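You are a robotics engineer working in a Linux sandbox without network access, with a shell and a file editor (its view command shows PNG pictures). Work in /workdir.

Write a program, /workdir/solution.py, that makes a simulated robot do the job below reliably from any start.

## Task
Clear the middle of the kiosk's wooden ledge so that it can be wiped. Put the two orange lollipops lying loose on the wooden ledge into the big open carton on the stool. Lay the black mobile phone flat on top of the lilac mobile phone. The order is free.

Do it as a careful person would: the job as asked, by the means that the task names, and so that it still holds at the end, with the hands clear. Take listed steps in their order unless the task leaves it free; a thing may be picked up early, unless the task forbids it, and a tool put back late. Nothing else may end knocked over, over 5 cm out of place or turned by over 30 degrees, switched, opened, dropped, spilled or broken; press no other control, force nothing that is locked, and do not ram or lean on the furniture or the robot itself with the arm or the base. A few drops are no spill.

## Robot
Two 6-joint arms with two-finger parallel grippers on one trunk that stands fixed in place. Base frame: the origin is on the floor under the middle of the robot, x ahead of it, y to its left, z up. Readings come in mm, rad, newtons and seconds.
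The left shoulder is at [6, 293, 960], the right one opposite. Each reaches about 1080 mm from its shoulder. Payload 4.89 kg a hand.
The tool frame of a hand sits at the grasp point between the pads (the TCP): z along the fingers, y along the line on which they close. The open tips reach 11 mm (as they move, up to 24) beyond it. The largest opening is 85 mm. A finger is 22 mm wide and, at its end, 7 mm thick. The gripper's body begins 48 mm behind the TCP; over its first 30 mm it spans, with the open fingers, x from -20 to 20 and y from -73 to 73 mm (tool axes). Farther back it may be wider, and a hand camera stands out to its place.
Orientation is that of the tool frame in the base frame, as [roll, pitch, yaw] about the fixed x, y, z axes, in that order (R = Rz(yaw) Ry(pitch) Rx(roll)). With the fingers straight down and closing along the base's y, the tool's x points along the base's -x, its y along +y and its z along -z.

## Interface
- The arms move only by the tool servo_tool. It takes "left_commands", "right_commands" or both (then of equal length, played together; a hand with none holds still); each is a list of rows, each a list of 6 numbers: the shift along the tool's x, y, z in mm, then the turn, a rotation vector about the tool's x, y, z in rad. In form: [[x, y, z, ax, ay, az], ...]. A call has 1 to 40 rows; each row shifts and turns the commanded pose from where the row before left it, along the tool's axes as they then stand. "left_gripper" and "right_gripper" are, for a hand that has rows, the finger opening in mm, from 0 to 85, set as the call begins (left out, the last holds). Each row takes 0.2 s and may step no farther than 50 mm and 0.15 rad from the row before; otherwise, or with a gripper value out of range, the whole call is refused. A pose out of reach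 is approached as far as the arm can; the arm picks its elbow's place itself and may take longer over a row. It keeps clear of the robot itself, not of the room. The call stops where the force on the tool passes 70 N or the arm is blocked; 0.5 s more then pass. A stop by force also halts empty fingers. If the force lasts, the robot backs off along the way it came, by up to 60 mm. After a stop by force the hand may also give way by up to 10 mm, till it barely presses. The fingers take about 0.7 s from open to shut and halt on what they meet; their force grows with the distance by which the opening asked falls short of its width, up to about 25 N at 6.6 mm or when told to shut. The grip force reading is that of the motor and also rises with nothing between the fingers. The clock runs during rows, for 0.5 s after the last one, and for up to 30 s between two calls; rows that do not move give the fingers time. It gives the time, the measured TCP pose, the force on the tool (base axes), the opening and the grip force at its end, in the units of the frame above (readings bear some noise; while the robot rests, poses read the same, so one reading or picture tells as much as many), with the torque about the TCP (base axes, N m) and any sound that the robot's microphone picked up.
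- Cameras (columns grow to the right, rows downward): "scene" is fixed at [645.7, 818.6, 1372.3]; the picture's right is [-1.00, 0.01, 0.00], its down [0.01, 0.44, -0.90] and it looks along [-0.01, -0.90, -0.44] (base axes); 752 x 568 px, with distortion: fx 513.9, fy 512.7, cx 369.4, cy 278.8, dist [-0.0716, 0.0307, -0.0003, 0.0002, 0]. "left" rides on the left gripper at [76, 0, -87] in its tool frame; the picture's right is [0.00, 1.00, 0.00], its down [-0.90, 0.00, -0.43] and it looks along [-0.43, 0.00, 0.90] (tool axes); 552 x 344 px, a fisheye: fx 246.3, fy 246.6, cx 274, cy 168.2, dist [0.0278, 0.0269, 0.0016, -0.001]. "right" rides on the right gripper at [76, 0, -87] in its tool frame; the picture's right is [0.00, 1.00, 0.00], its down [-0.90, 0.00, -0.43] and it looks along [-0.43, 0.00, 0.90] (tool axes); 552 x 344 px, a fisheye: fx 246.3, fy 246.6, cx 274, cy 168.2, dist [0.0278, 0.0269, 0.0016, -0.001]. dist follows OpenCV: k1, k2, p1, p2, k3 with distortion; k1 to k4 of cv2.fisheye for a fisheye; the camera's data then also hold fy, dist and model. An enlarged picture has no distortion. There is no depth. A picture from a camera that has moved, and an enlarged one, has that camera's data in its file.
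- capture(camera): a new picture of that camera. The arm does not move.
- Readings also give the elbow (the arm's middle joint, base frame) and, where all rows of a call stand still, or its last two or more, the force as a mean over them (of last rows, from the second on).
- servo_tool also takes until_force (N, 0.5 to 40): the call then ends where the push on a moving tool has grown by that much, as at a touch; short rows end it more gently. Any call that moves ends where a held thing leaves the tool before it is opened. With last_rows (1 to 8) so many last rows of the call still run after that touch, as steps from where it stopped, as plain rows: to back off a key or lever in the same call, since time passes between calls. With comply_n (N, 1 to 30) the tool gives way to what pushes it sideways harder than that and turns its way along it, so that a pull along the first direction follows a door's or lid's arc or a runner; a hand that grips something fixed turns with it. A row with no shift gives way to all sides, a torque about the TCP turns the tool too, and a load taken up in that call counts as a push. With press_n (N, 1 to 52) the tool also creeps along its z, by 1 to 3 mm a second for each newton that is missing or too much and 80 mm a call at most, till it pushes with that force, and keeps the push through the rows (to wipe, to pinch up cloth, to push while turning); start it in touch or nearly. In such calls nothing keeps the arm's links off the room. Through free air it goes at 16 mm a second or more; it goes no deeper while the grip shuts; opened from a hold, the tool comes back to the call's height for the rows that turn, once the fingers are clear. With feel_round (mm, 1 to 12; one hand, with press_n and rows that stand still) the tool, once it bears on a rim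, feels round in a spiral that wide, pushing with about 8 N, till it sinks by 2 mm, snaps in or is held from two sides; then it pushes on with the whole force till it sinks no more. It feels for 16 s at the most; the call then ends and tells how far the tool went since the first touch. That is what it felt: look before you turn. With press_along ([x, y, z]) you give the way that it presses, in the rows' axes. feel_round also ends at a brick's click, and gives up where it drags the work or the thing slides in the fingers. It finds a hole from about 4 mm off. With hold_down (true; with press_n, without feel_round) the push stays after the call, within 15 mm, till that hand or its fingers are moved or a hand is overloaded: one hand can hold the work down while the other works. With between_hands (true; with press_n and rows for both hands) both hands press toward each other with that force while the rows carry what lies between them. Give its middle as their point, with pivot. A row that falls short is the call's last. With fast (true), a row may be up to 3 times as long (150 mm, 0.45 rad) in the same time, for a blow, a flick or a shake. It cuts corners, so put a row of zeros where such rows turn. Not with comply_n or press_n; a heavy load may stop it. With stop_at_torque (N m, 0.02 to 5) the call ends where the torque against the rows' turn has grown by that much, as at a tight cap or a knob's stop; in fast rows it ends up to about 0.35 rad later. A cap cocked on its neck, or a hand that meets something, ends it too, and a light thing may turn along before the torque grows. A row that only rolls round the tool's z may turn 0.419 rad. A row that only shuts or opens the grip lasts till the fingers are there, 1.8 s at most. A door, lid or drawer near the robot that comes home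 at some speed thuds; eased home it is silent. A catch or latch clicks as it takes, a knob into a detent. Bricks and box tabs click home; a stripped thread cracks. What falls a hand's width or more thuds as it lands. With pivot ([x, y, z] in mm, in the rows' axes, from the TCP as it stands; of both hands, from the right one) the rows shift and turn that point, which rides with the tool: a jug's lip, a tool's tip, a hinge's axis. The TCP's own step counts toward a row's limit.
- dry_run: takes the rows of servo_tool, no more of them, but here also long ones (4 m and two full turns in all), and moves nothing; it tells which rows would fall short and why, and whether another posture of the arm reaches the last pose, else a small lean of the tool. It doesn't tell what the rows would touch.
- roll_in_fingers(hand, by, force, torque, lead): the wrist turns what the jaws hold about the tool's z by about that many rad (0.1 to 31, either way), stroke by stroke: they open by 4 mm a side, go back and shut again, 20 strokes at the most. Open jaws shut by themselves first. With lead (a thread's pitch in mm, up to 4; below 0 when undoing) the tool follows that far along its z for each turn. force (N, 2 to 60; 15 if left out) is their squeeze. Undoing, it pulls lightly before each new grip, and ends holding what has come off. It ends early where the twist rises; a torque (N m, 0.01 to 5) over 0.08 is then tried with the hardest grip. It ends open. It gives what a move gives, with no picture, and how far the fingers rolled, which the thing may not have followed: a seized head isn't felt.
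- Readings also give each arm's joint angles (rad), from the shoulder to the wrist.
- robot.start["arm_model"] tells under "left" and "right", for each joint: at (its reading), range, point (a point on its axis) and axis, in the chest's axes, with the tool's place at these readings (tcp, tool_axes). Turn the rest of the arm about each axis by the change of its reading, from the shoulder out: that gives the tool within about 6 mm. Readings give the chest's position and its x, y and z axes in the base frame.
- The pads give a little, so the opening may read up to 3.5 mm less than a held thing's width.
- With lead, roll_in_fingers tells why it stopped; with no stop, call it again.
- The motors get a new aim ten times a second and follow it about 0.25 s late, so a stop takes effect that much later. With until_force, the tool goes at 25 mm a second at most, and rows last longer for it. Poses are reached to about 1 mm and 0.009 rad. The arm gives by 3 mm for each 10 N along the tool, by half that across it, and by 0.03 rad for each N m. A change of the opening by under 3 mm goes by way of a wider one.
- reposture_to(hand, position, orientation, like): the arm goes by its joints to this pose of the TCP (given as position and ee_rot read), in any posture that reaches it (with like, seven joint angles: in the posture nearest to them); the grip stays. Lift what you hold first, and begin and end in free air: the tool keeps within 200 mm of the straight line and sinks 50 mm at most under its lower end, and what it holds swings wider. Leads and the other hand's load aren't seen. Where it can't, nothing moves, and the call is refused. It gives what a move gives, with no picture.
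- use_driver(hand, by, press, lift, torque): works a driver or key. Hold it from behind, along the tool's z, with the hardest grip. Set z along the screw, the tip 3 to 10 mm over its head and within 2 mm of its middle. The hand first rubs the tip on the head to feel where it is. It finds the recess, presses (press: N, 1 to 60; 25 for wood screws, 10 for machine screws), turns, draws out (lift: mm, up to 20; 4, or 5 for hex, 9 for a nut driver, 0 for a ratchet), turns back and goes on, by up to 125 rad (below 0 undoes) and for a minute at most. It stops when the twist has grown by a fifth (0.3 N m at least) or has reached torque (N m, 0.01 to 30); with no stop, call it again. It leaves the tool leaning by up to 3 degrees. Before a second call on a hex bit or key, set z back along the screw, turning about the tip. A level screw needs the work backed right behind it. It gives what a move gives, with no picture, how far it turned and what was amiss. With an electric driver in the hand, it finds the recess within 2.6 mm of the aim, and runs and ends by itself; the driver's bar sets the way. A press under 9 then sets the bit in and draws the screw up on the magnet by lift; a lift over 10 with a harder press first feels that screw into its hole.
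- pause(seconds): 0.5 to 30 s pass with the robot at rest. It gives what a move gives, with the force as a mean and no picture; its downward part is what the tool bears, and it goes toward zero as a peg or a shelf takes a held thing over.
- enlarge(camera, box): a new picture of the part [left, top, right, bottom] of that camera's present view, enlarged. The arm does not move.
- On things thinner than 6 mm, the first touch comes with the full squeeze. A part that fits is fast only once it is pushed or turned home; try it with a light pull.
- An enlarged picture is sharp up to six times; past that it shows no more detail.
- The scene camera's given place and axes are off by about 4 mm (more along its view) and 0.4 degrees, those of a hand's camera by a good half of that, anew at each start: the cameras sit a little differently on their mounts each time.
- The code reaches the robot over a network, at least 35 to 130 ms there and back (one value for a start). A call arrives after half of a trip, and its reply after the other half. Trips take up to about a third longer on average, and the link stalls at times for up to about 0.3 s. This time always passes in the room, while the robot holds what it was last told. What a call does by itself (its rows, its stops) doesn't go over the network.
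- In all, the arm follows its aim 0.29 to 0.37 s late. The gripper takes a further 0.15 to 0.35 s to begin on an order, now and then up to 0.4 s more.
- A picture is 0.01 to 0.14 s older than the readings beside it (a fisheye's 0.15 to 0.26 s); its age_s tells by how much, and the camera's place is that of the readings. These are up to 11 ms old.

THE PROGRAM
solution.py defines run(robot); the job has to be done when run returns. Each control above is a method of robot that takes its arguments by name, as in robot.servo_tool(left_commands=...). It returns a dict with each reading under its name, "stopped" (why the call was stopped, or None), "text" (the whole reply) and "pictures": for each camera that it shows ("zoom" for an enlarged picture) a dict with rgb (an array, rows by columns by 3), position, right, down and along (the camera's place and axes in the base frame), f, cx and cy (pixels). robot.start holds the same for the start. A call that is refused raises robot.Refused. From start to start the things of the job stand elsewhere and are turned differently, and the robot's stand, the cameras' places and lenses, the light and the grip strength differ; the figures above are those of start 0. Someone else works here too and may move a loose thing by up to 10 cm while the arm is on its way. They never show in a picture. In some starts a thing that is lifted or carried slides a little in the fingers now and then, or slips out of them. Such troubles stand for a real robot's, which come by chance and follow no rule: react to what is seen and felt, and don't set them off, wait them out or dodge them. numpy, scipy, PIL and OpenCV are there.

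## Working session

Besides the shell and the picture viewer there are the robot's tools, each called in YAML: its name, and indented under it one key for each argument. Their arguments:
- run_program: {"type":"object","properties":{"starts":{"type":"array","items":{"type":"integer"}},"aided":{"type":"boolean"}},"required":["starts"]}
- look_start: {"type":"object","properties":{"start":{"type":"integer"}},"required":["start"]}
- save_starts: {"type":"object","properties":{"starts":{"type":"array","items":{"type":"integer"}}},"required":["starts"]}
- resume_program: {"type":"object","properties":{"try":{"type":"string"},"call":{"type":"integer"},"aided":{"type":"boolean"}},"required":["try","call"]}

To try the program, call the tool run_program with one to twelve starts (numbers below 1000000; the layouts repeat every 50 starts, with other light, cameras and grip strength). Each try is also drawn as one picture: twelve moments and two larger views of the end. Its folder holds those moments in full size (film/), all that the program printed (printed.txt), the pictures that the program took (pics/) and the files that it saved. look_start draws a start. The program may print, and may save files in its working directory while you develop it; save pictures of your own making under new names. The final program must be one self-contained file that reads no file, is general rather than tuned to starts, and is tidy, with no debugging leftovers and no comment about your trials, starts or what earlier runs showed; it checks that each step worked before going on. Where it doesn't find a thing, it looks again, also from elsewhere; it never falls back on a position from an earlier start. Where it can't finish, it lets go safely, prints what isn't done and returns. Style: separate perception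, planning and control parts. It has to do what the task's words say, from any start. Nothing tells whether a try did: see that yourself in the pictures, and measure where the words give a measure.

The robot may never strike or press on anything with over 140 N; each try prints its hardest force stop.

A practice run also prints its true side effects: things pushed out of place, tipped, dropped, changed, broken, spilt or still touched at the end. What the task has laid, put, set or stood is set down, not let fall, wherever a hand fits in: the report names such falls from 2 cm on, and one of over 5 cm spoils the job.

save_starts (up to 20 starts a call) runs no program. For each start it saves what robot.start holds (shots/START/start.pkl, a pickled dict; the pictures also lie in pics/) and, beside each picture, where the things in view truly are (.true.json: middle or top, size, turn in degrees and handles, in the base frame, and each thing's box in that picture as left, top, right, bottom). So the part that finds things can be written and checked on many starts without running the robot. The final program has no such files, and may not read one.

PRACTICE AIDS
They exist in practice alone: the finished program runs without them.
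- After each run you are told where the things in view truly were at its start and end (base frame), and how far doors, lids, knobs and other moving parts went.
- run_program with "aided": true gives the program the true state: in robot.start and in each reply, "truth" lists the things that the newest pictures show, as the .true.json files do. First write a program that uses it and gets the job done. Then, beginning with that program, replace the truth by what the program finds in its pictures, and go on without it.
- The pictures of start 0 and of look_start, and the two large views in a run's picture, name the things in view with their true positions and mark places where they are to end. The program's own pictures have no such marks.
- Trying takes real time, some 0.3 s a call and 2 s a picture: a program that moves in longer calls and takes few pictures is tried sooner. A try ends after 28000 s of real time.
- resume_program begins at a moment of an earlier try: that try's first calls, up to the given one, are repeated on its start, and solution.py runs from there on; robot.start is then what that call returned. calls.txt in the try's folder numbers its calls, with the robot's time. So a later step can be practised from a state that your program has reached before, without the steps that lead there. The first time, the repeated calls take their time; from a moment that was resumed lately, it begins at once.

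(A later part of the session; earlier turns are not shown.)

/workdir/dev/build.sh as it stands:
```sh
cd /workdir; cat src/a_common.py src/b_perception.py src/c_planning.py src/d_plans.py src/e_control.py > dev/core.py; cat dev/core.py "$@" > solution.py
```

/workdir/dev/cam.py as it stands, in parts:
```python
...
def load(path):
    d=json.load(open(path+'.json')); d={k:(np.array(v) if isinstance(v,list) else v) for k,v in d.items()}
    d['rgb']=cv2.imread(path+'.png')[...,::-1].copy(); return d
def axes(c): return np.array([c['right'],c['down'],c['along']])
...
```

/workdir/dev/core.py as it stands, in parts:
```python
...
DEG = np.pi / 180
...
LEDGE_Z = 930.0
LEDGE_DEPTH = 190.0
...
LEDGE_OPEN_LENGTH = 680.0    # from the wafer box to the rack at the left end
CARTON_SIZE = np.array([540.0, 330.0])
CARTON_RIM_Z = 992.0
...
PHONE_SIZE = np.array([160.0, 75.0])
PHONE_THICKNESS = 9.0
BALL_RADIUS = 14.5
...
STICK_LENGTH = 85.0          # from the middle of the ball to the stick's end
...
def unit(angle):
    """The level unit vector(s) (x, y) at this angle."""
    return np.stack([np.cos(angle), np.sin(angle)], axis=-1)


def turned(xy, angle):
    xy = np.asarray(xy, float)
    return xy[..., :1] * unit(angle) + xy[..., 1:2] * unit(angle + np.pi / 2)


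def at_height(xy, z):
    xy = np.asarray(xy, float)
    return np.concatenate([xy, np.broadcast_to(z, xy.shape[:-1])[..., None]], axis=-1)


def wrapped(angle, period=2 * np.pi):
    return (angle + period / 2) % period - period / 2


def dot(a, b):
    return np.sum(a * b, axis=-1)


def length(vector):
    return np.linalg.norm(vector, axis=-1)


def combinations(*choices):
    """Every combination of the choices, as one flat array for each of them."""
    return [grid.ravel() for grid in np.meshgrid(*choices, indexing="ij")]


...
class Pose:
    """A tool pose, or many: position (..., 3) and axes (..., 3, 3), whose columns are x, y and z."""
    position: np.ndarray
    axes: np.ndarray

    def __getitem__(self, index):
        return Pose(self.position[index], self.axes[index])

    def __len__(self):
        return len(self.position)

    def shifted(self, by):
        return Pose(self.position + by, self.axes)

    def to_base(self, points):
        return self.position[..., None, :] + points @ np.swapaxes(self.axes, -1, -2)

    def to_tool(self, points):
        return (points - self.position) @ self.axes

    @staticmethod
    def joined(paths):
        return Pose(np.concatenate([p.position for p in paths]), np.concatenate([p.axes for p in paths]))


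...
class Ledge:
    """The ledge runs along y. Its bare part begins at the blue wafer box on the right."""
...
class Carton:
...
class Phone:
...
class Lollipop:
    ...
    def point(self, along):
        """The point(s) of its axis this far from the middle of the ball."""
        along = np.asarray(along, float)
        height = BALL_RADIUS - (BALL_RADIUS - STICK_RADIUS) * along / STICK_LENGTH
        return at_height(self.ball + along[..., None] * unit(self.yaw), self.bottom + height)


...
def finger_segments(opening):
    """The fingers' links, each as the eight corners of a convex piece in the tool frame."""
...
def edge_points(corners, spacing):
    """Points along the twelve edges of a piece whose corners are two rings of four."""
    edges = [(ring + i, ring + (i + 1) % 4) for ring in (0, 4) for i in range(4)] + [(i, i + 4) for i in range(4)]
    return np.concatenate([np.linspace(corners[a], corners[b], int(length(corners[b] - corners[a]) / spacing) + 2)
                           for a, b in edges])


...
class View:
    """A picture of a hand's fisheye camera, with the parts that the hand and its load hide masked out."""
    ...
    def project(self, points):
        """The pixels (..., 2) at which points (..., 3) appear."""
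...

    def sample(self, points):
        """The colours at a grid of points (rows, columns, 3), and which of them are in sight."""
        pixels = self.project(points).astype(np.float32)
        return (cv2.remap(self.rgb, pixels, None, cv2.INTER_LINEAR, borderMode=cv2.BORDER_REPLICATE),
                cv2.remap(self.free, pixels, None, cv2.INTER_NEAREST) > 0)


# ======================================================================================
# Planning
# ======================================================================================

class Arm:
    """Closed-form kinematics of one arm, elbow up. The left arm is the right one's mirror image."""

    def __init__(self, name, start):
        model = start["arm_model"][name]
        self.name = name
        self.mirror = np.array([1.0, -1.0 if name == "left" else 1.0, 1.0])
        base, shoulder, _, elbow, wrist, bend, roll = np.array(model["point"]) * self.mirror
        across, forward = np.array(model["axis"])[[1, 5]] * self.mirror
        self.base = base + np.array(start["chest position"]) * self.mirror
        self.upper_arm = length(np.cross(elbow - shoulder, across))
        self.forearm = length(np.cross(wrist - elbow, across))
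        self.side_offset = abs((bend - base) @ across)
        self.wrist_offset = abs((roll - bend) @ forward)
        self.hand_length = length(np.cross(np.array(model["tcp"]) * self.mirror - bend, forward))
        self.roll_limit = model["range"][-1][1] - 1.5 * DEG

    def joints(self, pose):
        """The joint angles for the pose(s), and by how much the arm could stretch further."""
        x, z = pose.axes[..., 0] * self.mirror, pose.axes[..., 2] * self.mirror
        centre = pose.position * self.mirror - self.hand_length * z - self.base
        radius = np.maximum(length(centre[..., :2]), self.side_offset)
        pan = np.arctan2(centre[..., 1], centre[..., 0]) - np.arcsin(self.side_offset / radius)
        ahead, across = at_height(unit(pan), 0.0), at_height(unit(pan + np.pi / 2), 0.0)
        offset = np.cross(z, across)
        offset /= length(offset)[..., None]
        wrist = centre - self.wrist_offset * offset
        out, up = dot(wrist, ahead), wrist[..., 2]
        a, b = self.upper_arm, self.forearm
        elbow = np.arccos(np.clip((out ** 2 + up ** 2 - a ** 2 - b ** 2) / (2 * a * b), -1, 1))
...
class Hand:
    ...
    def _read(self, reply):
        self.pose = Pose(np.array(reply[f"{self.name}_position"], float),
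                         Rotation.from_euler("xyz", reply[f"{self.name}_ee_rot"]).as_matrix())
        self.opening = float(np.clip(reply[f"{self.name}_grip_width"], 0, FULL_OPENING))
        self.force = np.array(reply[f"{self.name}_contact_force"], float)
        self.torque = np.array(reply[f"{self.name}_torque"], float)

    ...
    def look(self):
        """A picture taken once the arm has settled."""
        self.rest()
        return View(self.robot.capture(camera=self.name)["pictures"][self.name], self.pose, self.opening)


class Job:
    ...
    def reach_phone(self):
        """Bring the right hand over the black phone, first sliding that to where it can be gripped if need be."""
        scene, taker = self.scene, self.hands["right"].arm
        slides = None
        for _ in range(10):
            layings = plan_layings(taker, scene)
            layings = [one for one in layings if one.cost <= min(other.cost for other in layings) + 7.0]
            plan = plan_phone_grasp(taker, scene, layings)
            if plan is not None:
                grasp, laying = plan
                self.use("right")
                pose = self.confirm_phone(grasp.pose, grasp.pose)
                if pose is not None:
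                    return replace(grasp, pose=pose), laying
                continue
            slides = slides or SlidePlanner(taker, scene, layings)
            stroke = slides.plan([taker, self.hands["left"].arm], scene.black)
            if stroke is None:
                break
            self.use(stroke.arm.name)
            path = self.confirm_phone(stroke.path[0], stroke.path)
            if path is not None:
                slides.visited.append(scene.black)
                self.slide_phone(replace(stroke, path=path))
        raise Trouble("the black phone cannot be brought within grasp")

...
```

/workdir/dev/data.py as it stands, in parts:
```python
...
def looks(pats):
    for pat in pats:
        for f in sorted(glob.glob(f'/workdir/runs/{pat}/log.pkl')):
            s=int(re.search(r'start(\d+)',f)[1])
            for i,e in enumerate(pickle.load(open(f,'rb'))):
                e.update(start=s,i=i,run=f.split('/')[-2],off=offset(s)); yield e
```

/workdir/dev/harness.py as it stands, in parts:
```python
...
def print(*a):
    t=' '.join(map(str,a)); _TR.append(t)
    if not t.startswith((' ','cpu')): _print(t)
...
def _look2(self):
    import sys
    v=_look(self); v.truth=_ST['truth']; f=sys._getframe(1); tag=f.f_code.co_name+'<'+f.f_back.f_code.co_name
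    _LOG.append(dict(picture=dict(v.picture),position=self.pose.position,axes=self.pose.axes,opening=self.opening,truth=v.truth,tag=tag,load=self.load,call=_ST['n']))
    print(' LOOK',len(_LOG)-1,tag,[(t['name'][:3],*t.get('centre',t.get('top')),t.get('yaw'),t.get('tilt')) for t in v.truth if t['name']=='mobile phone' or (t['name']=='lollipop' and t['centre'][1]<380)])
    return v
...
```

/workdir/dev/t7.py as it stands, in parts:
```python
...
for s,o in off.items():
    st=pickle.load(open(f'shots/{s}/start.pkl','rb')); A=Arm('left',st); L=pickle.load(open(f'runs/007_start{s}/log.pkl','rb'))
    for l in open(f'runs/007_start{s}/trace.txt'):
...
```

View /workdir/dev/a.jpg

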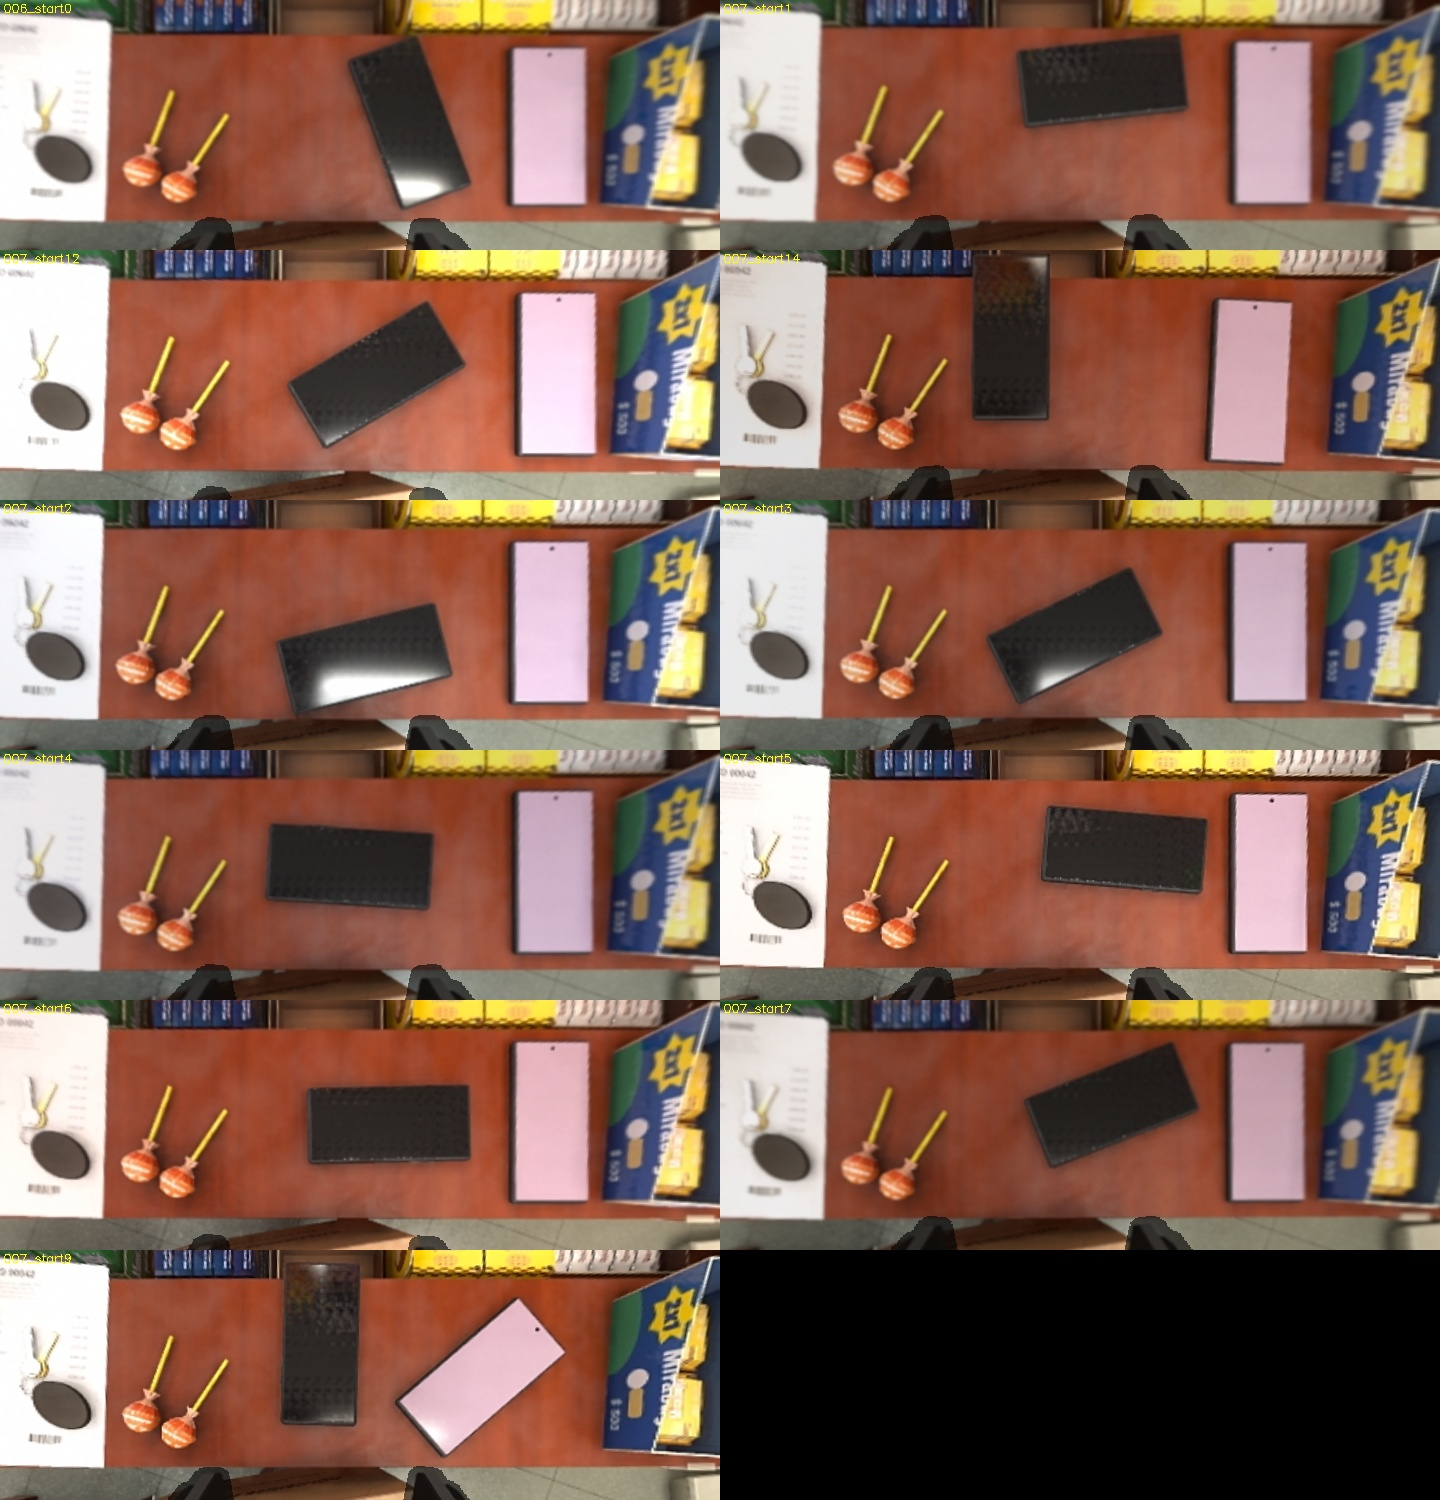

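```bash
cd /workdir; python3 - <<'E'
s=open('src/b_perception.py').read()
s=s[:s.index('    def sample(self, points):')]+'''    def sample(self, points):
        """The colours at the points (..., 3), and which of them are in sight."""
        pixels = self.project(points).astype(np.float32).reshape(len(points), -1, 2)
        colours = cv2.remap(self.rgb, pixels, None, cv2.INTER_LINEAR, borderMode=cv2.BORDER_REPLICATE)
        seen = cv2.remap(self.free, pixels, None, cv2.INTER_NEAREST) > 0
        return Colours(*np.moveaxis(colours.reshape(points.shape) + 1.0, -1, 0), seen.reshape(points.shape[:-1]))


@dataclass
class Colours:
    """Sampled colours. They are told apart by ratios, which hold in any light."""
    red: np.ndarray
    green: np.ndarray
    blue: np.ndarray
    seen: np.ndarray

    @property
    def wooden(self):
        return self.seen & (self.red > 1.3 * self.green + 12) & (self.green > self.blue)

    @property
    def pale(self):
        return self.seen & (self.blue > 0.72 * self.red) & (self.green > 100)

    @property
    def lilac(self):
        return self.pale & (self.red + self.blue > 2.1 * self.green) & (self.blue > 0.97 * self.green)

    @property
    def dark(self):
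        return self.seen & ~self.wooden & (self.green <= 100)

    @property
    def blue_or_green(self):
        return self.seen & (np.maximum(self.green, self.blue) > 1.15 * self.red + 5)


MAP_STEP = 2.0


def level_grid(x_range, y_range):
    """The points (rows, columns, 2) of a map whose rows run along x and whose columns along y."""
    return np.stack(np.meshgrid(np.arange(*x_range, MAP_STEP), np.arange(*y_range, MAP_STEP), indexing="ij"), axis=-1)


def match_rectangle(grid, evidence, size, yaws, weight):
    """The centre, yaw and score of the rectangle that suits the evidence best.

    The weight of a point is a function of how far it lies outside the rectangle's outline.
    """
    reach = MAP_STEP * (length(size) / 2 // MAP_STEP + 6)
    offsets = level_grid((-reach, reach + 1), (-reach, reach + 1))
    matches = []
    for yaw in yaws:
        kernel = weight((np.abs(turned(offsets, -yaw)) - size / 2).max(axis=-1)).astype(np.float32)
        scores = cv2.filter2D(evidence.astype(np.float32), -1, kernel / kernel[kernel > 0].sum(),
                              borderType=cv2.BORDER_CONSTANT)
        matches.append((grid.reshape(-1, 2)[scores.argmax()], yaw, scores.max()))
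    return max(matches, key=lambda match: match[2])


def fit_box(view, centre, yaw, size, heights, feature):
    """Fit the outline of an upright box to where the feature rises on the way out of it.

    Gives the centre, the yaw and for each of the four sides how long a part of it is borne out.
    """
    normals = unit(np.arange(4) * np.pi / 2)
    spans = [np.arange(6 - half, half - 5, 4.0) for half in np.tile(size[::-1] / 2, 2)]
    side = np.concatenate([np.full(len(span), index) for index, span in enumerate(spans)])
    along = np.concatenate(spans)
    outline = normals[side] * size / 2 + along[:, None] * normals[(side + 1) % 4]
    for reach, tolerance in ((12.0, 3.0), (7.0, 1.5), (5.0, 1.0)):
        points, outward = centre + turned(outline, yaw), turned(normals[side], yaw)
        z = np.where(dot(view.position[:2] - points, outward) > 0, *heights)
        offsets = np.arange(-reach - 3, reach + 3.1, 0.25)
        colours = view.sample(at_height(points[:, None] + offsets[:, None] * outward[:, None], z[:, None]))
        slope = gaussian_filter1d(feature(colours), 4.0, axis=1, order=1)
        peak = np.where(np.abs(offsets) <= reach, slope, -np.inf).argmax(axis=1)
        near_peak = np.abs(offsets - offsets[peak, None]) <= 3.0
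        clear = ((slope * near_peak).sum(axis=1) > 14.0) & np.all(colours.seen | ~near_peak, axis=1)
        effect, miss = at_height(outward, along / 50)[clear], offsets[peak][clear]
        change = np.zeros(3)
        for _ in range(8):
            trust = 1 / (1 + ((miss - effect @ change) / tolerance) ** 2)
            change = np.linalg.solve((effect.T * trust) @ effect + 0.05 * np.eye(3), (effect.T * trust) @ miss)
        centre, yaw = centre + change[:2], yaw + change[2] / 50
    borne_out = side[clear][np.abs(miss - effect @ change) < 2.5]
    return centre, yaw, 4.0 * np.bincount(borne_out, minlength=4)


# ---- The furniture -------------------------------------------------------------------

def find_carton(view):
    """The carton, by the light cut edge of its rim."""
    def warmth(colours):
        return np.minimum(colours.green - 0.6 * colours.blue, colours.red - colours.blue)

    grid = level_grid((200, 1000), (-350, 450))
    colours = view.sample(at_height(grid, CARTON_RIM_Z))
    ridges = cv2.morphologyEx(warmth(colours), cv2.MORPH_TOPHAT, np.ones((13, 13), np.uint8))
    centre, yaw, _ = match_rectangle(grid, np.minimum(ridges, 50.0) * colours.seen, CARTON_SIZE,
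                                     np.arange(-40, 41, 2) * DEG, lambda outside: np.abs(outside + 4) < 5)
    centre, yaw, sides = fit_box(view, centre, yaw, CARTON_SIZE, (CARTON_RIM_Z, CARTON_RIM_Z), warmth)
    return Carton(centre, yaw) if sides[0] > 150 and sides[1] + sides[3] > 120 else None


def find_ledge(view):
    """The ledge, as a band of red wood of the known depth that ends at the foot of the wafer box."""
    grid = level_grid((700, 1250), (-500, 400))
    colours = view.sample(at_height(grid, LEDGE_Z))
    share = (colours.wooden & (colours.red > 1.7 * colours.green) & (colours.red > 90)).mean(axis=1)
    rows = round(LEDGE_DEPTH / MAP_STEP)
    rise = gaussian_filter1d(share, 1.5, order=1)
    band = np.convolve(share, np.ones(rows) / rows, "valid")[:-1]
    first = int(np.argmax(band + rise[:-rows] - rise[rows:]))
    count, labels, stats, _ = cv2.connectedComponentsWithStats(
        colours.blue_or_green[first + 15:first + rows - 15].astype(np.uint8))
    if band[first] < 0.15 or count < 2 or stats[1:, cv2.CC_STAT_AREA].max() < 250:
        return None
    box = labels == 1 + stats[1:, cv2.CC_STAT_AREA].argmax()
    foot = [grid[0, np.flatnonzero(row)[-1], 1] for row in box if row.any()]
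    return Ledge(grid[first, 0, 0], float(np.median(foot)) + MAP_STEP / 2)


def ledge_grid(ledge):
    return level_grid((ledge.front - 40, ledge.back + 40), (ledge.right, ledge.right + LEDGE_OPEN_LENGTH))


def over_ledge(grid, ledge):
    return (grid[..., 0] > ledge.front + 4) & (grid[..., 0] < ledge.back - 4)


# ---- The phones ----------------------------------------------------------------------

def match_phone(grid, evidence):
    centre, yaw, score = match_rectangle(grid, evidence, PHONE_SIZE, np.arange(-90, 90, 3) * DEG,
                                         lambda outside: np.select([outside < 0, outside < 8], [1.0, -0.5]))
    return Phone(centre, yaw) if score > 0.4 else None


def track_phone(view, phone):
    """The exact place of a phone that lies within about a centimetre of this one, or None."""
    centre, yaw, sides = fit_box(view, phone.centre, phone.yaw, PHONE_SIZE, (phone.bottom + 1, phone.top - 1),
                                 lambda colours: colours.red - colours.green)
    return replace(phone, centre=centre, yaw=yaw) if sides.sum() > 120 else None


def find_lilac_phone(view, ledge):
    grid = ledge_grid(ledge)
    colours = view.sample(at_height(grid, LEDGE_Z + PHONE_THICKNESS))
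    rough = match_phone(grid, np.select([colours.lilac, colours.pale, colours.wooden], [1.0, 0.2, -1.0]))
    return rough and track_phone(view, rough)


def find_black_phone(view, ledge, lilac):
    grid = ledge_grid(ledge)
    colours = view.sample(at_height(grid, LEDGE_Z + PHONE_THICKNESS / 2))
    evidence = np.select([colours.wooden | colours.lilac, colours.dark, colours.pale], [-1.0, 1.0, 0.1])
    rough = match_phone(grid, evidence * over_ledge(grid, ledge))
    if rough and lilac and length(rough.centre - lilac.centre) < PHONE_SIZE[1] / 2:
        rough.bottom = lilac.top
    return rough and track_phone(view, rough)


# ---- The lollipops -------------------------------------------------------------------

def orange_glow(colours):
    """High on the wrapper, and about equally low on wood, card and paper."""
    return colours.red - colours.blue / 2


def mean_of_seen(values, seen):
    """The mean along the last axis. Where less than half is in sight, the rest counts as nothing."""
    return (values * seen).sum(axis=-1) / np.maximum(seen.sum(axis=-1), seen.shape[-1] / 2)


def ball_scores(view, middles):
    """How much balls at these places (n, 3) stand out from what lies round them."""
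    sight = (middles - view.position) / length(middles - view.position)[:, None]
    right = np.cross(sight, view.axes[1])
    right /= length(right)[:, None]
    circle = unit(np.arange(20) * 18 * DEG) @ np.stack([right, np.cross(sight, right)], axis=1)
    radii = BALL_RADIUS + np.array([-5.0, -3.0, -1.0, 1.0, 3.0, 5.0])
    colours = view.sample(middles[:, None, None] + circle[:, :, None] * radii[:, None])
    inside, outside = orange_glow(colours)[..., :3].mean(axis=-1), orange_glow(colours)[..., 3:].mean(axis=-1)
    return mean_of_seen(np.clip(1 - outside / np.maximum(inside, 1), -0.3, 0.3), colours.seen.all(axis=-1))


def stick_scores(view, balls, yaws, bottom):
    """How much sticks that run so from these balls (n, 2) stand out as thin yellow lines."""
    along = np.linspace(28, STICK_LENGTH - 2, 14)
    axis = Lollipop(balls[:, None], yaws[:, None], bottom).point(along)
    aside = at_height(unit(yaws + np.pi / 2), 0.0)[:, None, None] * np.array([-1.0, 1.0, -5.0, 5.0])[:, None]
    colours = view.sample(axis[:, :, None] + aside)
    yellow = colours.green - colours.blue
    ridge = (yellow[..., :2].mean(axis=-1) - yellow[..., 2:].max(axis=-1)) / (colours.red[..., 0] + 30)
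    return mean_of_seen(np.clip(ridge, 0.0, 0.5), colours.seen.all(axis=-1))


def track_lollipop(view, lollipop):
    """The exact place of a lollipop that lies within about a centimetre of this one, or None."""
    for step in (2.5, 1.0, 0.4):
        x, y, turn = combinations(*[np.arange(-3, 4) * step] * 3)
        balls, yaws = lollipop.ball + np.stack([x, y], axis=-1), lollipop.yaw + turn / 60
        ball = ball_scores(view, at_height(balls, lollipop.bottom + BALL_RADIUS))
        stick = stick_scores(view, balls, yaws, lollipop.bottom)
        best = np.argmax(ball + stick / 2)
        lollipop = replace(lollipop, ball=balls[best], yaw=yaws[best])
    lollipop.scores = ball[best], stick[best]
    return lollipop if ball[best] > 0.08 and stick[best] > 0.06 else None


def find_lollipops(view, grid, bottom):
    """The orange lollipops that lie at this height, with their balls within the map."""
    colours = view.sample(at_height(grid, bottom + BALL_RADIUS))
    glow = orange_glow(colours)
    blobs = (cv2.GaussianBlur(glow, (0, 0), 3.5) - cv2.GaussianBlur(glow, (0, 0), 10.0)) * colours.seen
    peaks = (blobs == cv2.dilate(blobs, np.ones((9, 9)))) & (blobs > 8.0)
    yaws = np.arange(0, 360, 2) * DEG
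    found = []
    for ball in grid[peaks][np.argsort(-blobs[peaks])[:40]]:
        yaw = yaws[stick_scores(view, np.tile(ball, (len(yaws), 1)), yaws, bottom).argmax()]
        lollipop = track_lollipop(view, Lollipop(ball, yaw, bottom))
        if lollipop and all(length(lollipop.ball - other.ball) > 1.5 * BALL_RADIUS for other in found):
            found.append(lollipop)
    return found


'''
open('src/b_perception.py','w').write(s)
E
sh dev/build.sh; cat > dev/p1.py <<'E'
import sys,time; sys.path.insert(0,'dev'); import data
exec(open('dev/core.py').read())
np.set_printoptions(suppress=True,precision=1,linewidth=200)
_fb=fit_box; S=[]
def fit_box(*a): r=_fb(*a); S.append(r[2]); return r
for e in data.looks(sys.argv[1:]):
    v=View(e['picture'],Pose(e['position'],e['axes']),e['opening']); o=e['off']
    if e['i']==0:
        t=time.time(); c=find_carton(v); print(e['run'],'carton',c and (c.centre-o-(546,20),round(c.yaw/DEG,1)),S[-1],round(time.time()-t,2),end=' ')
    if e['i']==1:
        l=find_ledge(v); print('ledge',l and (l.front-o[0],l.right-o[1]))
E
python3 dev/p1.py '006*' '007*'
cat > dev/p2.py <<'E'
import sys,time; sys.path.insert(0,'dev'); import data
exec(open('dev/core.py').read())
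np.set_printoptions(suppress=True,precision=1,linewidth=200)
_fb=fit_box; S=[]
def fit_box(*a): r=_fb(*a); S.append(r[2]); return r
_mr=match_rectangle; M=[]
def match_rectangle(*a): r=_mr(*a); M.append(r[2]); return r
def err(p,T):
    if p is None: return 'None'
    t=min(T,key=lambda t:length(t.centre-p.centre)+abs(t.bottom-p.bottom)); return f'{p.centre-t.centre} {wrapped(p.yaw-t.yaw,np.pi)/DEG:.1f}'
seen=set()
for e in data.looks(sys.argv[1:]):
    v=View(e['picture'],Pose(e['position'],e['axes']),e['opening']); o=e['off']; l=Ledge(850+o[0],-308+o[1])
    T=[Phone(np.array(t['centre'][:2]),wrapped((t['yaw']+90)*DEG,np.pi),930. if t['centre'][2]<939 else 939.) for t in e['truth'] if t['name']=='mobile phone']
    key=(e['run'],str([(t.centre//6) for t in T]),str(e['position']//15))
    if key in seen or e['i']<10: continue
    seen.add(key)
    if e['tag']=='view_from<survey' and e['position'][1]<0:
        li=find_lilac_phone(v,l); a=f'lilac {err(li,T)} {M[-1]:.2f} {S[-1] if li else ""}'
        b=find_black_phone(v,l,li or T[-1]); print(e['run'],e['i'],a,f'| black {err(b,T)} {M[-1]:.2f} {S[-1]}')
    elif 'confirm_phone' in e['tag']:
        b=track_phone(v,replace(T[0],centre=T[0].centre+(3,-3),yaw=T[0].yaw+.03)); print(e['run'],e['i'],'      track',err(b,T),S[-1],'camz',round(v.position[2]))
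E
python3 dev/p2.py '006*' '007*'
```

```text
006_start0 carton (array([-24.5,   3.4]), np.float64(8.4)) [296.   0.   0. 216.] 0.68 ledge (np.float64(848.0), np.float64(-405.0))
007_start1 carton None [140.  88.   0.   0.] 0.67 ledge (np.float64(852.0), np.float64(-415.0))
007_start12 carton (array([-21.9,  -0.5]), np.float64(5.8)) [212.   0.   0. 188.] 0.67 ledge (np.float64(850.0), np.float64(-317.0))
007_start14 carton None [172.  96.   0.   0.] 0.69 ledge (np.float64(852.0), np.float64(-421.0))
007_start2 carton None [12. 12. 12. 40.] 0.69 ledge (np.float64(852.0), np.float64(-409.0))
007_start3 carton None [12. 60.  0. 36.] 0.7 ledge (np.float64(852.0), np.float64(-405.0))
007_start4 carton None [28. 44.  0.  0.] 0.7 ledge (np.float64(852.0), np.float64(-415.0))
007_start5 carton None [192.   4.   0.   0.] 0.69 ledge (np.float64(852.0), np.float64(-409.0))
007_start6 carton (array([-19.5,   4.4]), np.float64(10.3)) [176.   0.   0. 292.] 0.7 ledge (np.float64(852.0), np.float64(-409.0))
007_start7 carton None [276.   0.   0.  76.] 0.71 ledge (np.float64(852.0), np.float64(-405.0))
007_start9 carton None [160.  88.   0.   0.] 0.72 ledge (np.float64(854.0), np.float64(-409.0))
006_start0 11 lilac [-1.1 -0.7] 1.8 0.87 [ 64. 152.  36. 108.] | black [-0.4 -0.3] 9.9 1.00 [ 64. 152.  64. 152.]
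006_start0 12       track [0.2 0.2] 16.0 [ 60. 100.  60. 108.] camz 1057
006_start0 15 lilac None 0.19  | black [-0.9  1. ] 22.3 0.91 [52. 68. 20. 72.]
007_start1 11 lilac [3.5 1. ] -1.1 0.97 [ 64. 152.  24. 152.] | black [3.  0.9] -1.5 1.08 [ 64. 152.  64. 152.]
007_start1 12       track [-0.8 -0.2] 3.0 [ 60.   0.   0. 140.] camz 1008
007_start1 16       track [ -4.2 -10.2] 6.5 [ 64.  64.   0. 116.] camz 1013
007_start1 19 lilac None 0.21  | black [3.  0.3] -4.5 0.86 [ 60. 152.  36.  68.]
007_start12 17 lilac [-0.6  0.9] 1.0 0.98 [ 64. 152.  32. 152.] | black [ 0.1 -0.8] -7.5 1.12 [ 60. 152.  64. 120.]
007_start12 18       track [ 0.1 -0. ] 10.3 [ 64. 152.   4.  96.] camz 1120
007_start12 19       track [0.4 1. ] 13.7 [ 24. 124.   0. 112.] camz 1123
007_start12 21       track [-0.   0.6] 15.0 [ 60. 112.   0. 112.] camz 1111
007_start12 24 lilac None 0.19  | black [-1.3  2.4] -1.6 0.91 [ 64.  96.  24. 152.]
007_start14 11 lilac [0.9 3.5] 19.2 0.85 [56. 88. 36. 80.] | black [1.3 3.5] -3.2 0.92 [  8.  36.  64. 152.]
007_start14 12       track [ 3.4 -0.7] 4.7 [ 16. 120.  64. 132.] camz 1005
007_start14 18       track [ 0.6 -2. ] 19.0 [ 4. 80. 56. 84.] camz 1031
007_start14 21 lilac None 0.19  | black [-0.5  4.1] -0.3 0.83 [ 64. 152.  48. 128.]
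007_start2 11 lilac [-1.3  1.7] -0.2 0.98 [ 64. 152.  24. 152.] | black [-1.6  0.9] 7.3 0.95 [ 64. 152.  64.  76.]
007_start2 12       track [ 1.4 -1.3] 10.7 [ 64. 148.  60. 124.] camz 1064
007_start2 17 lilac None 0.19  | black [-2.1  3.4] 2.8 0.91 [ 64. 120.  24. 152.]
007_start3 11 lilac [1.5 1.4] -2.0 1.00 [ 64. 152.  24. 152.] | black [0.7 2.7] 7.6 1.12 [ 64. 152.  64. 152.]
007_start3 12       track [-2.7 -1.5] 11.6 [ 64. 144.  64. 140.] camz 1062
007_start3 14       track [1.6 1.4] 9.4 [ 64. 132.   0. 140.] camz 1114
007_start3 17 lilac None 0.23  | black [ 1.3 -0.2] 4.8 0.83 [ 64.  92.  28. 152.]
007_start4 11 lilac [ 4.4 -0.4] 1.5 0.99 [ 64. 152.  16. 152.] | black [4.1 4.3] 7.9 1.08 [ 64. 152.  64. 152.]
007_start4 12       track [-5.1 -6.3] 15.5 [ 56.  68.  48. 104.] camz 1024
007_start4 14       track [-0.2  4.7] 11.4 [ 64. 116.   0. 136.] camz 1129
007_start4 16       track [3.1 4. ] 12.9 [ 64.  84.   0. 108.] camz 1125
007_start4 18       track [3.6 3. ] 14.9 [ 60.  64.   0. 100.] camz 1119
007_start4 20       track [3.5 3.2] 15.3 [ 60.  60.   0. 104.] camz 1119
007_start4 32 lilac [ 4.5 -1.4] 4.1 0.80 [ 64. 140.   4.   0.] | black [4.1 2.9] -2.8 0.98 [ 64. 152.  64. 152.]
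007_start4 34 lilac None 0.79  | black [3.9 2.5] -3.0 0.98 [ 64. 152.  64. 152.]
007_start5 11 lilac [0.3 1.5] -0.5 0.98 [ 64. 152.  28. 152.] | black [-0.1  1.8] -10.0 1.12 [ 60. 152.  60. 152.]
007_start5 12       track [ 1.6 -0.5] 11.1 [ 64. 152.  64. 152.] camz 1057
007_start5 13 lilac [-0.   1.7] -0.8 0.99 [ 64. 152.  28. 152.] | black [-0.6  2.4] 11.6 1.07 [ 64. 120.  64. 152.]
007_start5 14       track [ 1.5 -0.2] 11.5 [ 60. 152.  64. 148.] camz 1058
007_start5 17 lilac None 0.21  | black [0.5 2.9] 20.9 0.89 [56. 92. 20. 76.]
007_start6 20 lilac [3.6 1.5] -0.5 0.88 [ 64. 152.  40.  68.] | black [3.1 2.3] -9.7 1.11 [ 60. 152.  60. 152.]
007_start6 21       track [1.1 3.2] 11.3 [ 20. 116.  64. 124.] camz 1123
007_start6 23       track [2.9 1.1] 14.0 [ 20. 112.  24. 128.] camz 1119
007_start6 25       track [-3.4 -6.7] 13.3 [ 60. 120.   0. 128.] camz 1038
007_start6 28 lilac None 0.20  | black [4.4 1. ] 1.5 0.93 [ 64. 128.  28. 152.]
007_start7 11 lilac [ 3.3 -6.6] -0.5 0.99 [ 64. 152.   0. 152.] | black [ 1.7 -1.4] -0.4 1.11 [ 64. 152.  64. 152.]
007_start7 12       track [-1.8  0.9] 12.5 [ 60. 128.   0. 136.] camz 1038
007_start7 14       track [-0.2 -3.6] 12.3 [ 64. 128.   0. 108.] camz 1115
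007_start7 17 lilac None 0.20  | black [ 2.2 -9.1] 5.1 0.86 [ 64.  64.   0. 152.]
007_start9 11 lilac [-3.8 -1.3] -12.9 0.90 [ 60. 124.  60. 128.] | black [-3.4 -2.4] 9.8 0.92 [  0. 140.  64. 152.]
007_start9 12       track [2.7 5.8] 9.4 [  0. 132.  56. 140.] camz 1013
007_start9 24       track [-5.1 -1. ] 14.9 [ 60. 100.   0. 116.] camz 1114
007_start9 25 lilac [-3.8 -1.3] -12.9 0.90 [ 60. 120.  60. 128.] | black [-5.6 -2.3] 7.7 1.05 [ 60. 152.   8. 148.]
007_start9 27 lilac [-3.9 -1.5] -13.1 0.89 [ 60. 116.  60. 116.] | black [-5.6 -2.3] 8.2 1.05 [ 60. 152.   8. 148.]
```

```bash
cd /workdir; sed -i 's|at_height(outward, along / 50)|at_height(outward, -along / 50)|' src/b_perception.py; sh dev/build.sh; python3 dev/p2.py '006*' '007*' | sed 's/\. / /g; s/  */ /g'
cat > dev/t8.py <<'E'
import sys; sys.path.insert(0,'dev'); import data
exec(open('dev/core.py').read())
ims=[]
for e in data.looks(['007_start[247]']):
    if e['i']!=0: continue
    v=View(e['picture'],Pose(e['position'],e['axes']),e['opening'])
    grid = level_grid((200, 1000), (-350, 450)); c=v.sample(at_height(grid,992.))
    w=np.minimum(c.green-.6*c.blue,c.red-c.blue); r=cv2.morphologyEx(w, cv2.MORPH_TOPHAT, np.ones((13, 13), np.uint8))*c.seen
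    ims.append(np.vstack([np.dstack([c.blue,c.green,c.red])[100:],np.dstack([r*4]*3)[100:]]).clip(0,255).astype(np.uint8))
    C=np.array([546.,20])+e['off']
    for p in ((263,0),(200,-161),(80,164),(230,0),(200,-140),(200,-190),(300,0)):
        q=v.sample(at_height((C+turned(p,10*DEG))[None],992.)); print(p,int(q.red[0]),int(q.green[0]),int(q.blue[0]),end='; ')
    print()
cv2.imwrite('dev/a.jpg',np.hstack(ims))
E
python3 dev/t8.py
```

```text
006_start0 11 lilac [-1.1 -0.7] -0.3 0.87 [ 64 152 40 108.] | black [-0.4 -0.3] -0.4 1.00 [ 64 152 64 152.]
006_start0 12 track [0.2 0.4] -0.5 [ 64 152 64 148.] camz 1057
006_start0 15 lilac None 0.19 | black [-1.7 0.8] -0.4 0.91 [ 64 152 28 152.]
007_start1 11 lilac [3.5 1 ] 0.1 0.97 [ 64 152 24 152.] | black [3.2 0.8] 0.1 1.08 [ 64 152 64 152.]
007_start1 12 track [-0.8 -0.1] 0.5 [ 60 0 0 140.] camz 1008
007_start1 16 track [ -1.8 -11.5] 0.2 [ 64 148 0 0.] camz 1013
007_start1 19 lilac None 0.21 | black [2.9 0 ] 0.6 0.86 [ 64 152 32 28.]
007_start12 17 lilac [-0.6 0.9] -0.2 0.98 [ 64 152 32 152.] | black [ 0.2 -0.9] -0.0 1.12 [ 64 152 64 120.]
007_start12 18 track [-0.2 0.1] 0.5 [ 64 152 0 92.] camz 1120
007_start12 19 track [-0.3 1.5] -0.0 [ 20 152 0 128.] camz 1123
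007_start12 21 track [-0.7 0.6] -0.4 [ 64 144 0 144.] camz 1111
007_start12 24 lilac None 0.19 | black [-1.3 2.3] 1.0 0.91 [ 64 92 24 152.]
007_start14 11 lilac [0.5 3.4] 0.5 0.85 [ 64 152 48 128.] | black [1.3 3.3] 0.4 0.92 [ 4 84 64 152.]
007_start14 12 track [ 3.5 -0.7] 1.4 [ 24 128 64 132.] camz 1005
007_start14 18 track [ 1.6 -2.2] -1.3 [ 0 144 64 132.] camz 1031
007_start14 21 lilac None 0.19 | black [-0.5 4.1] 0.1 0.83 [ 64 152 52 128.]
007_start2 11 lilac [-1.3 1.7] 0.0 0.98 [ 64 152 24 152.] | black [-1.6 0.9] 0.1 0.95 [ 64 152 64 76.]
007_start2 12 track [ 0.9 -0.9] 0.3 [ 64 152 52 144.] camz 1064
007_start2 17 lilac None 0.19 | black [-2.1 3.4] 0.4 0.91 [ 64 120 24 152.]
007_start3 11 lilac [1.5 1.4] 0.3 1.00 [ 64 152 24 152.] | black [0.7 2.7] 0.0 1.12 [ 64 152 64 152.]
007_start3 12 track [-2.7 -1.6] -0.7 [ 64 152 64 148.] camz 1062
007_start3 14 track [1.5 1.4] 0.6 [ 64 136 0 136.] camz 1114
007_start3 17 lilac None 0.23 | black [1.1 0.9] 0.9 0.83 [ 64 152 32 108.]
007_start4 11 lilac [ 4.5 -0.4] -0.2 0.99 [ 64 152 8 152.] | black [4.2 4.2] 0.0 1.08 [ 64 152 64 152.]
007_start4 12 track [-5.8 -7.3] -0.3 [ 64 8 12 152.] camz 1024
007_start4 14 track [0 4.4] 0.3 [ 64 120 0 152.] camz 1129
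007_start4 16 track [3.2 3.4] -0.1 [ 64 84 0 128.] camz 1125
007_start4 18 track [3.3 2.3] -0.4 [ 64 64 0 128.] camz 1119
007_start4 20 track [3.1 2.5] -0.5 [ 64 64 0 128.] camz 1119
007_start4 32 lilac [ 4.4 -1.4] -0.6 0.80 [ 64 140 4 0.] | black [4.1 2.9] -0.7 0.98 [ 64 152 64 152.]
007_start4 34 lilac [ 4.4 -1.8] -0.6 0.79 [ 64 140 0 0.] | black [3.9 2.6] -0.7 0.98 [ 64 152 64 152.]
007_start5 11 lilac [0.3 1.5] 0.1 0.98 [ 64 152 28 152.] | black [-0.1 1.8] 0.4 1.12 [ 64 152 64 152.]
007_start5 12 track [ 1.7 -0.3] 0.2 [ 64 152 64 152.] camz 1057
007_start5 13 lilac [-0.1 1.7] 0.1 0.99 [ 64 152 28 152.] | black [-0.6 2.5] 0.4 1.07 [ 64 124 64 152.]
007_start5 14 track [ 1.5 -0.1] 0.1 [ 64 152 64 152.] camz 1058
007_start5 17 lilac None 0.21 | black [-0.2 2.9] 0.0 0.89 [ 64 152 28 152.]
007_start6 20 lilac [3.6 1.5] 0.1 0.88 [ 64 152 40 64.] | black [3.1 2.3] 0.3 1.11 [ 64 152 64 152.]
007_start6 21 track [1.2 3 ] 0.3 [ 20 112 64 128.] camz 1123
007_start6 23 track [2.7 1.5] -0.2 [ 32 112 20 152.] camz 1119
007_start6 25 track [-3.7 -7.3] -0.3 [ 64 148 0 148.] camz 1038
007_start6 28 lilac None 0.20 | black [4.4 1 ] 0.6 0.93 [ 64 120 28 152.]
007_start7 11 lilac [ 3.3 -6.7] 0.1 0.99 [ 64 152 0 152.] | black [ 1.5 -1 ] 0.1 1.11 [ 64 152 64 152.]
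007_start7 12 track [-2.1 1.2] -0.0 [ 64 152 0 152.] camz 1038
007_start7 14 track [-0.6 -3.6] 0.1 [ 64 132 0 132.] camz 1115
007_start7 17 lilac None 0.20 | black [ 2 -9.1] 2.2 0.86 [ 64 68 12 152.]
007_start9 11 lilac [-3.9 -1.3] -0.2 0.90 [ 64 152 64 152.] | black [-3.1 -1.2] 0.5 0.92 [ 0 24 64 152.]
007_start9 12 track [2.9 5.9] 0.3 [ 0 128 60 140.] camz 1013
007_start9 24 track [-5.7 -1.6] -0.7 [ 64 124 0 124.] camz 1114
007_start9 25 lilac [-3.8 -1.3] -0.2 0.90 [ 64 152 64 152.] | black [-5.8 -3.5] -0.3 1.05 [ 60 152 0 4.]
007_start9 27 lilac [-3.9 -1.5] -0.2 0.89 [ 64 152 64 152.] | black [-5.8 -3.5] -0.4 1.05 [ 56 152 0 4.]
(263, 0) 256 248 213; (200, -161) 252 222 175; (80, 164) 45 42 39; (230, 0) 120 79 56; (200, -140) 111 73 49; (200, -190) 51 34 25; (300, 0) 178 96 74; 
(263, 0) 226 218 196; (200, -161) 189 161 124; (80, 164) 182 145 107; (230, 0) 118 74 50; (200, -140) 88 56 38; (200, -190) 49 18 13; (300, 0) 147 74 57; 
(263, 0) 231 197 158; (200, -161) 186 155 116; (80, 164) 193 156 113; (230, 0) 97 61 39; (200, -140) 85 54 34; (200, -190) 60 21 15; (300, 0) 134 63 41; 
```

View /workdir/dev/a.jpg

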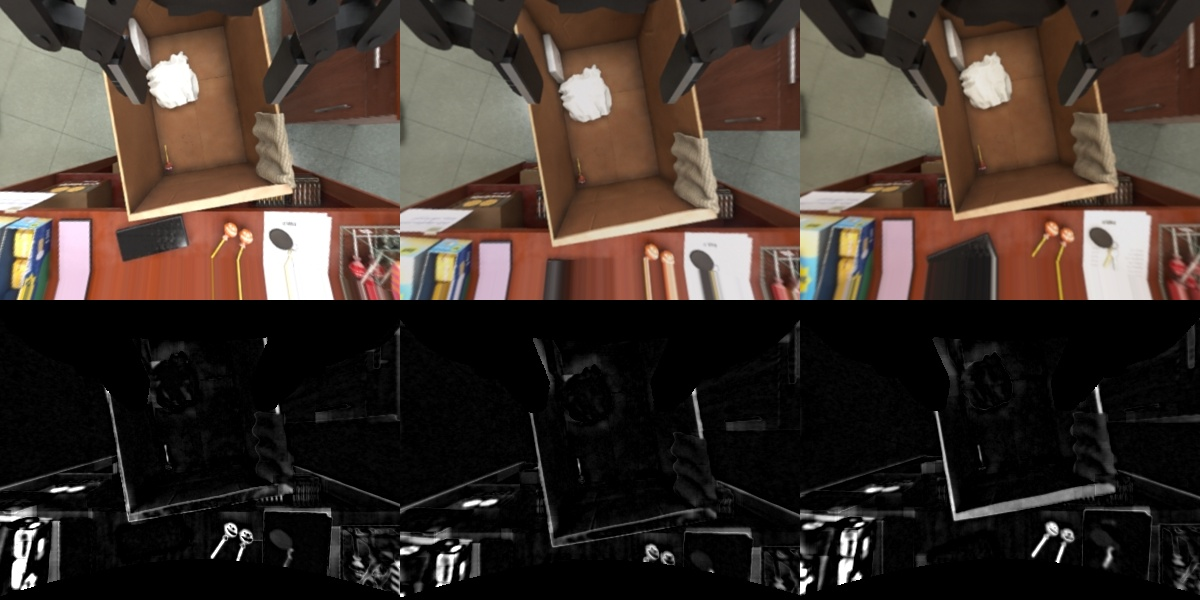

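```bash
cd /workdir; cat > dev/t8.py <<'E'
import sys,pickle; sys.path.insert(0,'dev'); import data
exec(open('dev/core.py').read())
ims=[]
for s,n in ((0,'right'),(4,'right'),(9,'right'),(5,'left')):
    st=pickle.load(open(f'shots/{s}/start.pkl','rb')); p=Pose(np.array(st[n+'_position']),Rotation.from_euler('xyz',st[n+'_ee_rot']).as_matrix())
    v=View(st['pictures'][n],p,85.); k=5; x0,y0=130,185
    print(p.to_tool(v.position[None]),(v.axes@p.axes).round(4).tolist(),[st['pictures'][n][a] for a in('f','fy','cx','cy')],st[n+'_grip_width'])
    im=cv2.resize(v.rgb[y0:y0+95,x0:x0+290,::-1].clip(0,255).astype(np.uint8),None,fx=k,fy=k,interpolation=cv2.INTER_CUBIC); im=(255*(im/255.)**.7).astype(np.uint8)
    for j in (0,5):
        for q in v.project(p.to_base(edge_points(finger_segments(85.)[j],3.))): cv2.circle(im,(int((q[0]-x0+.5)*k),int((q[1]-y0+.5)*k)),1,(0,255,0))
    ims.append(np.hstack([im[:,:380],im[:,-380:]]))
cv2.imwrite('dev/a.jpg',np.vstack([np.hstack(ims[:2]),np.hstack(ims[2:])]))
E
python3 dev/t8.py
```

```text
[[ 7.59001645e+01  5.93406162e-02 -8.75003515e+01]] [[-0.0025, 1.0, 0.0013], [-0.9025, -0.0016, -0.4306], [-0.4306, -0.0022, 0.9026]] [246.3, 246.6, 274.0, 168.2] 85.0
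[[ 75.7003423    0.60669678 -86.99965572]] [[0.0007, 1.0, 0.0012], [-0.903, 0.0012, -0.4296], [-0.4296, -0.0008, 0.903]] [246.3, 246.6, 274.0, 168.2] 85.1
[[ 75.50007521  -0.11762518 -87.10008501]] [[0.0003, 1.0, 0.0017], [-0.9027, 0.001, -0.4303], [-0.4303, -0.0014, 0.9027]] [246.3, 246.6, 274.0, 168.2] 85.1
[[ 75.30010531  -0.19081228 -86.99992949]] [[0.0003, 1.0, 0.0004], [-0.902, 0.0005, -0.4319], [-0.4319, -0.0003, 0.902]] [246.3, 246.6, 274.0, 168.2] 85.0
```

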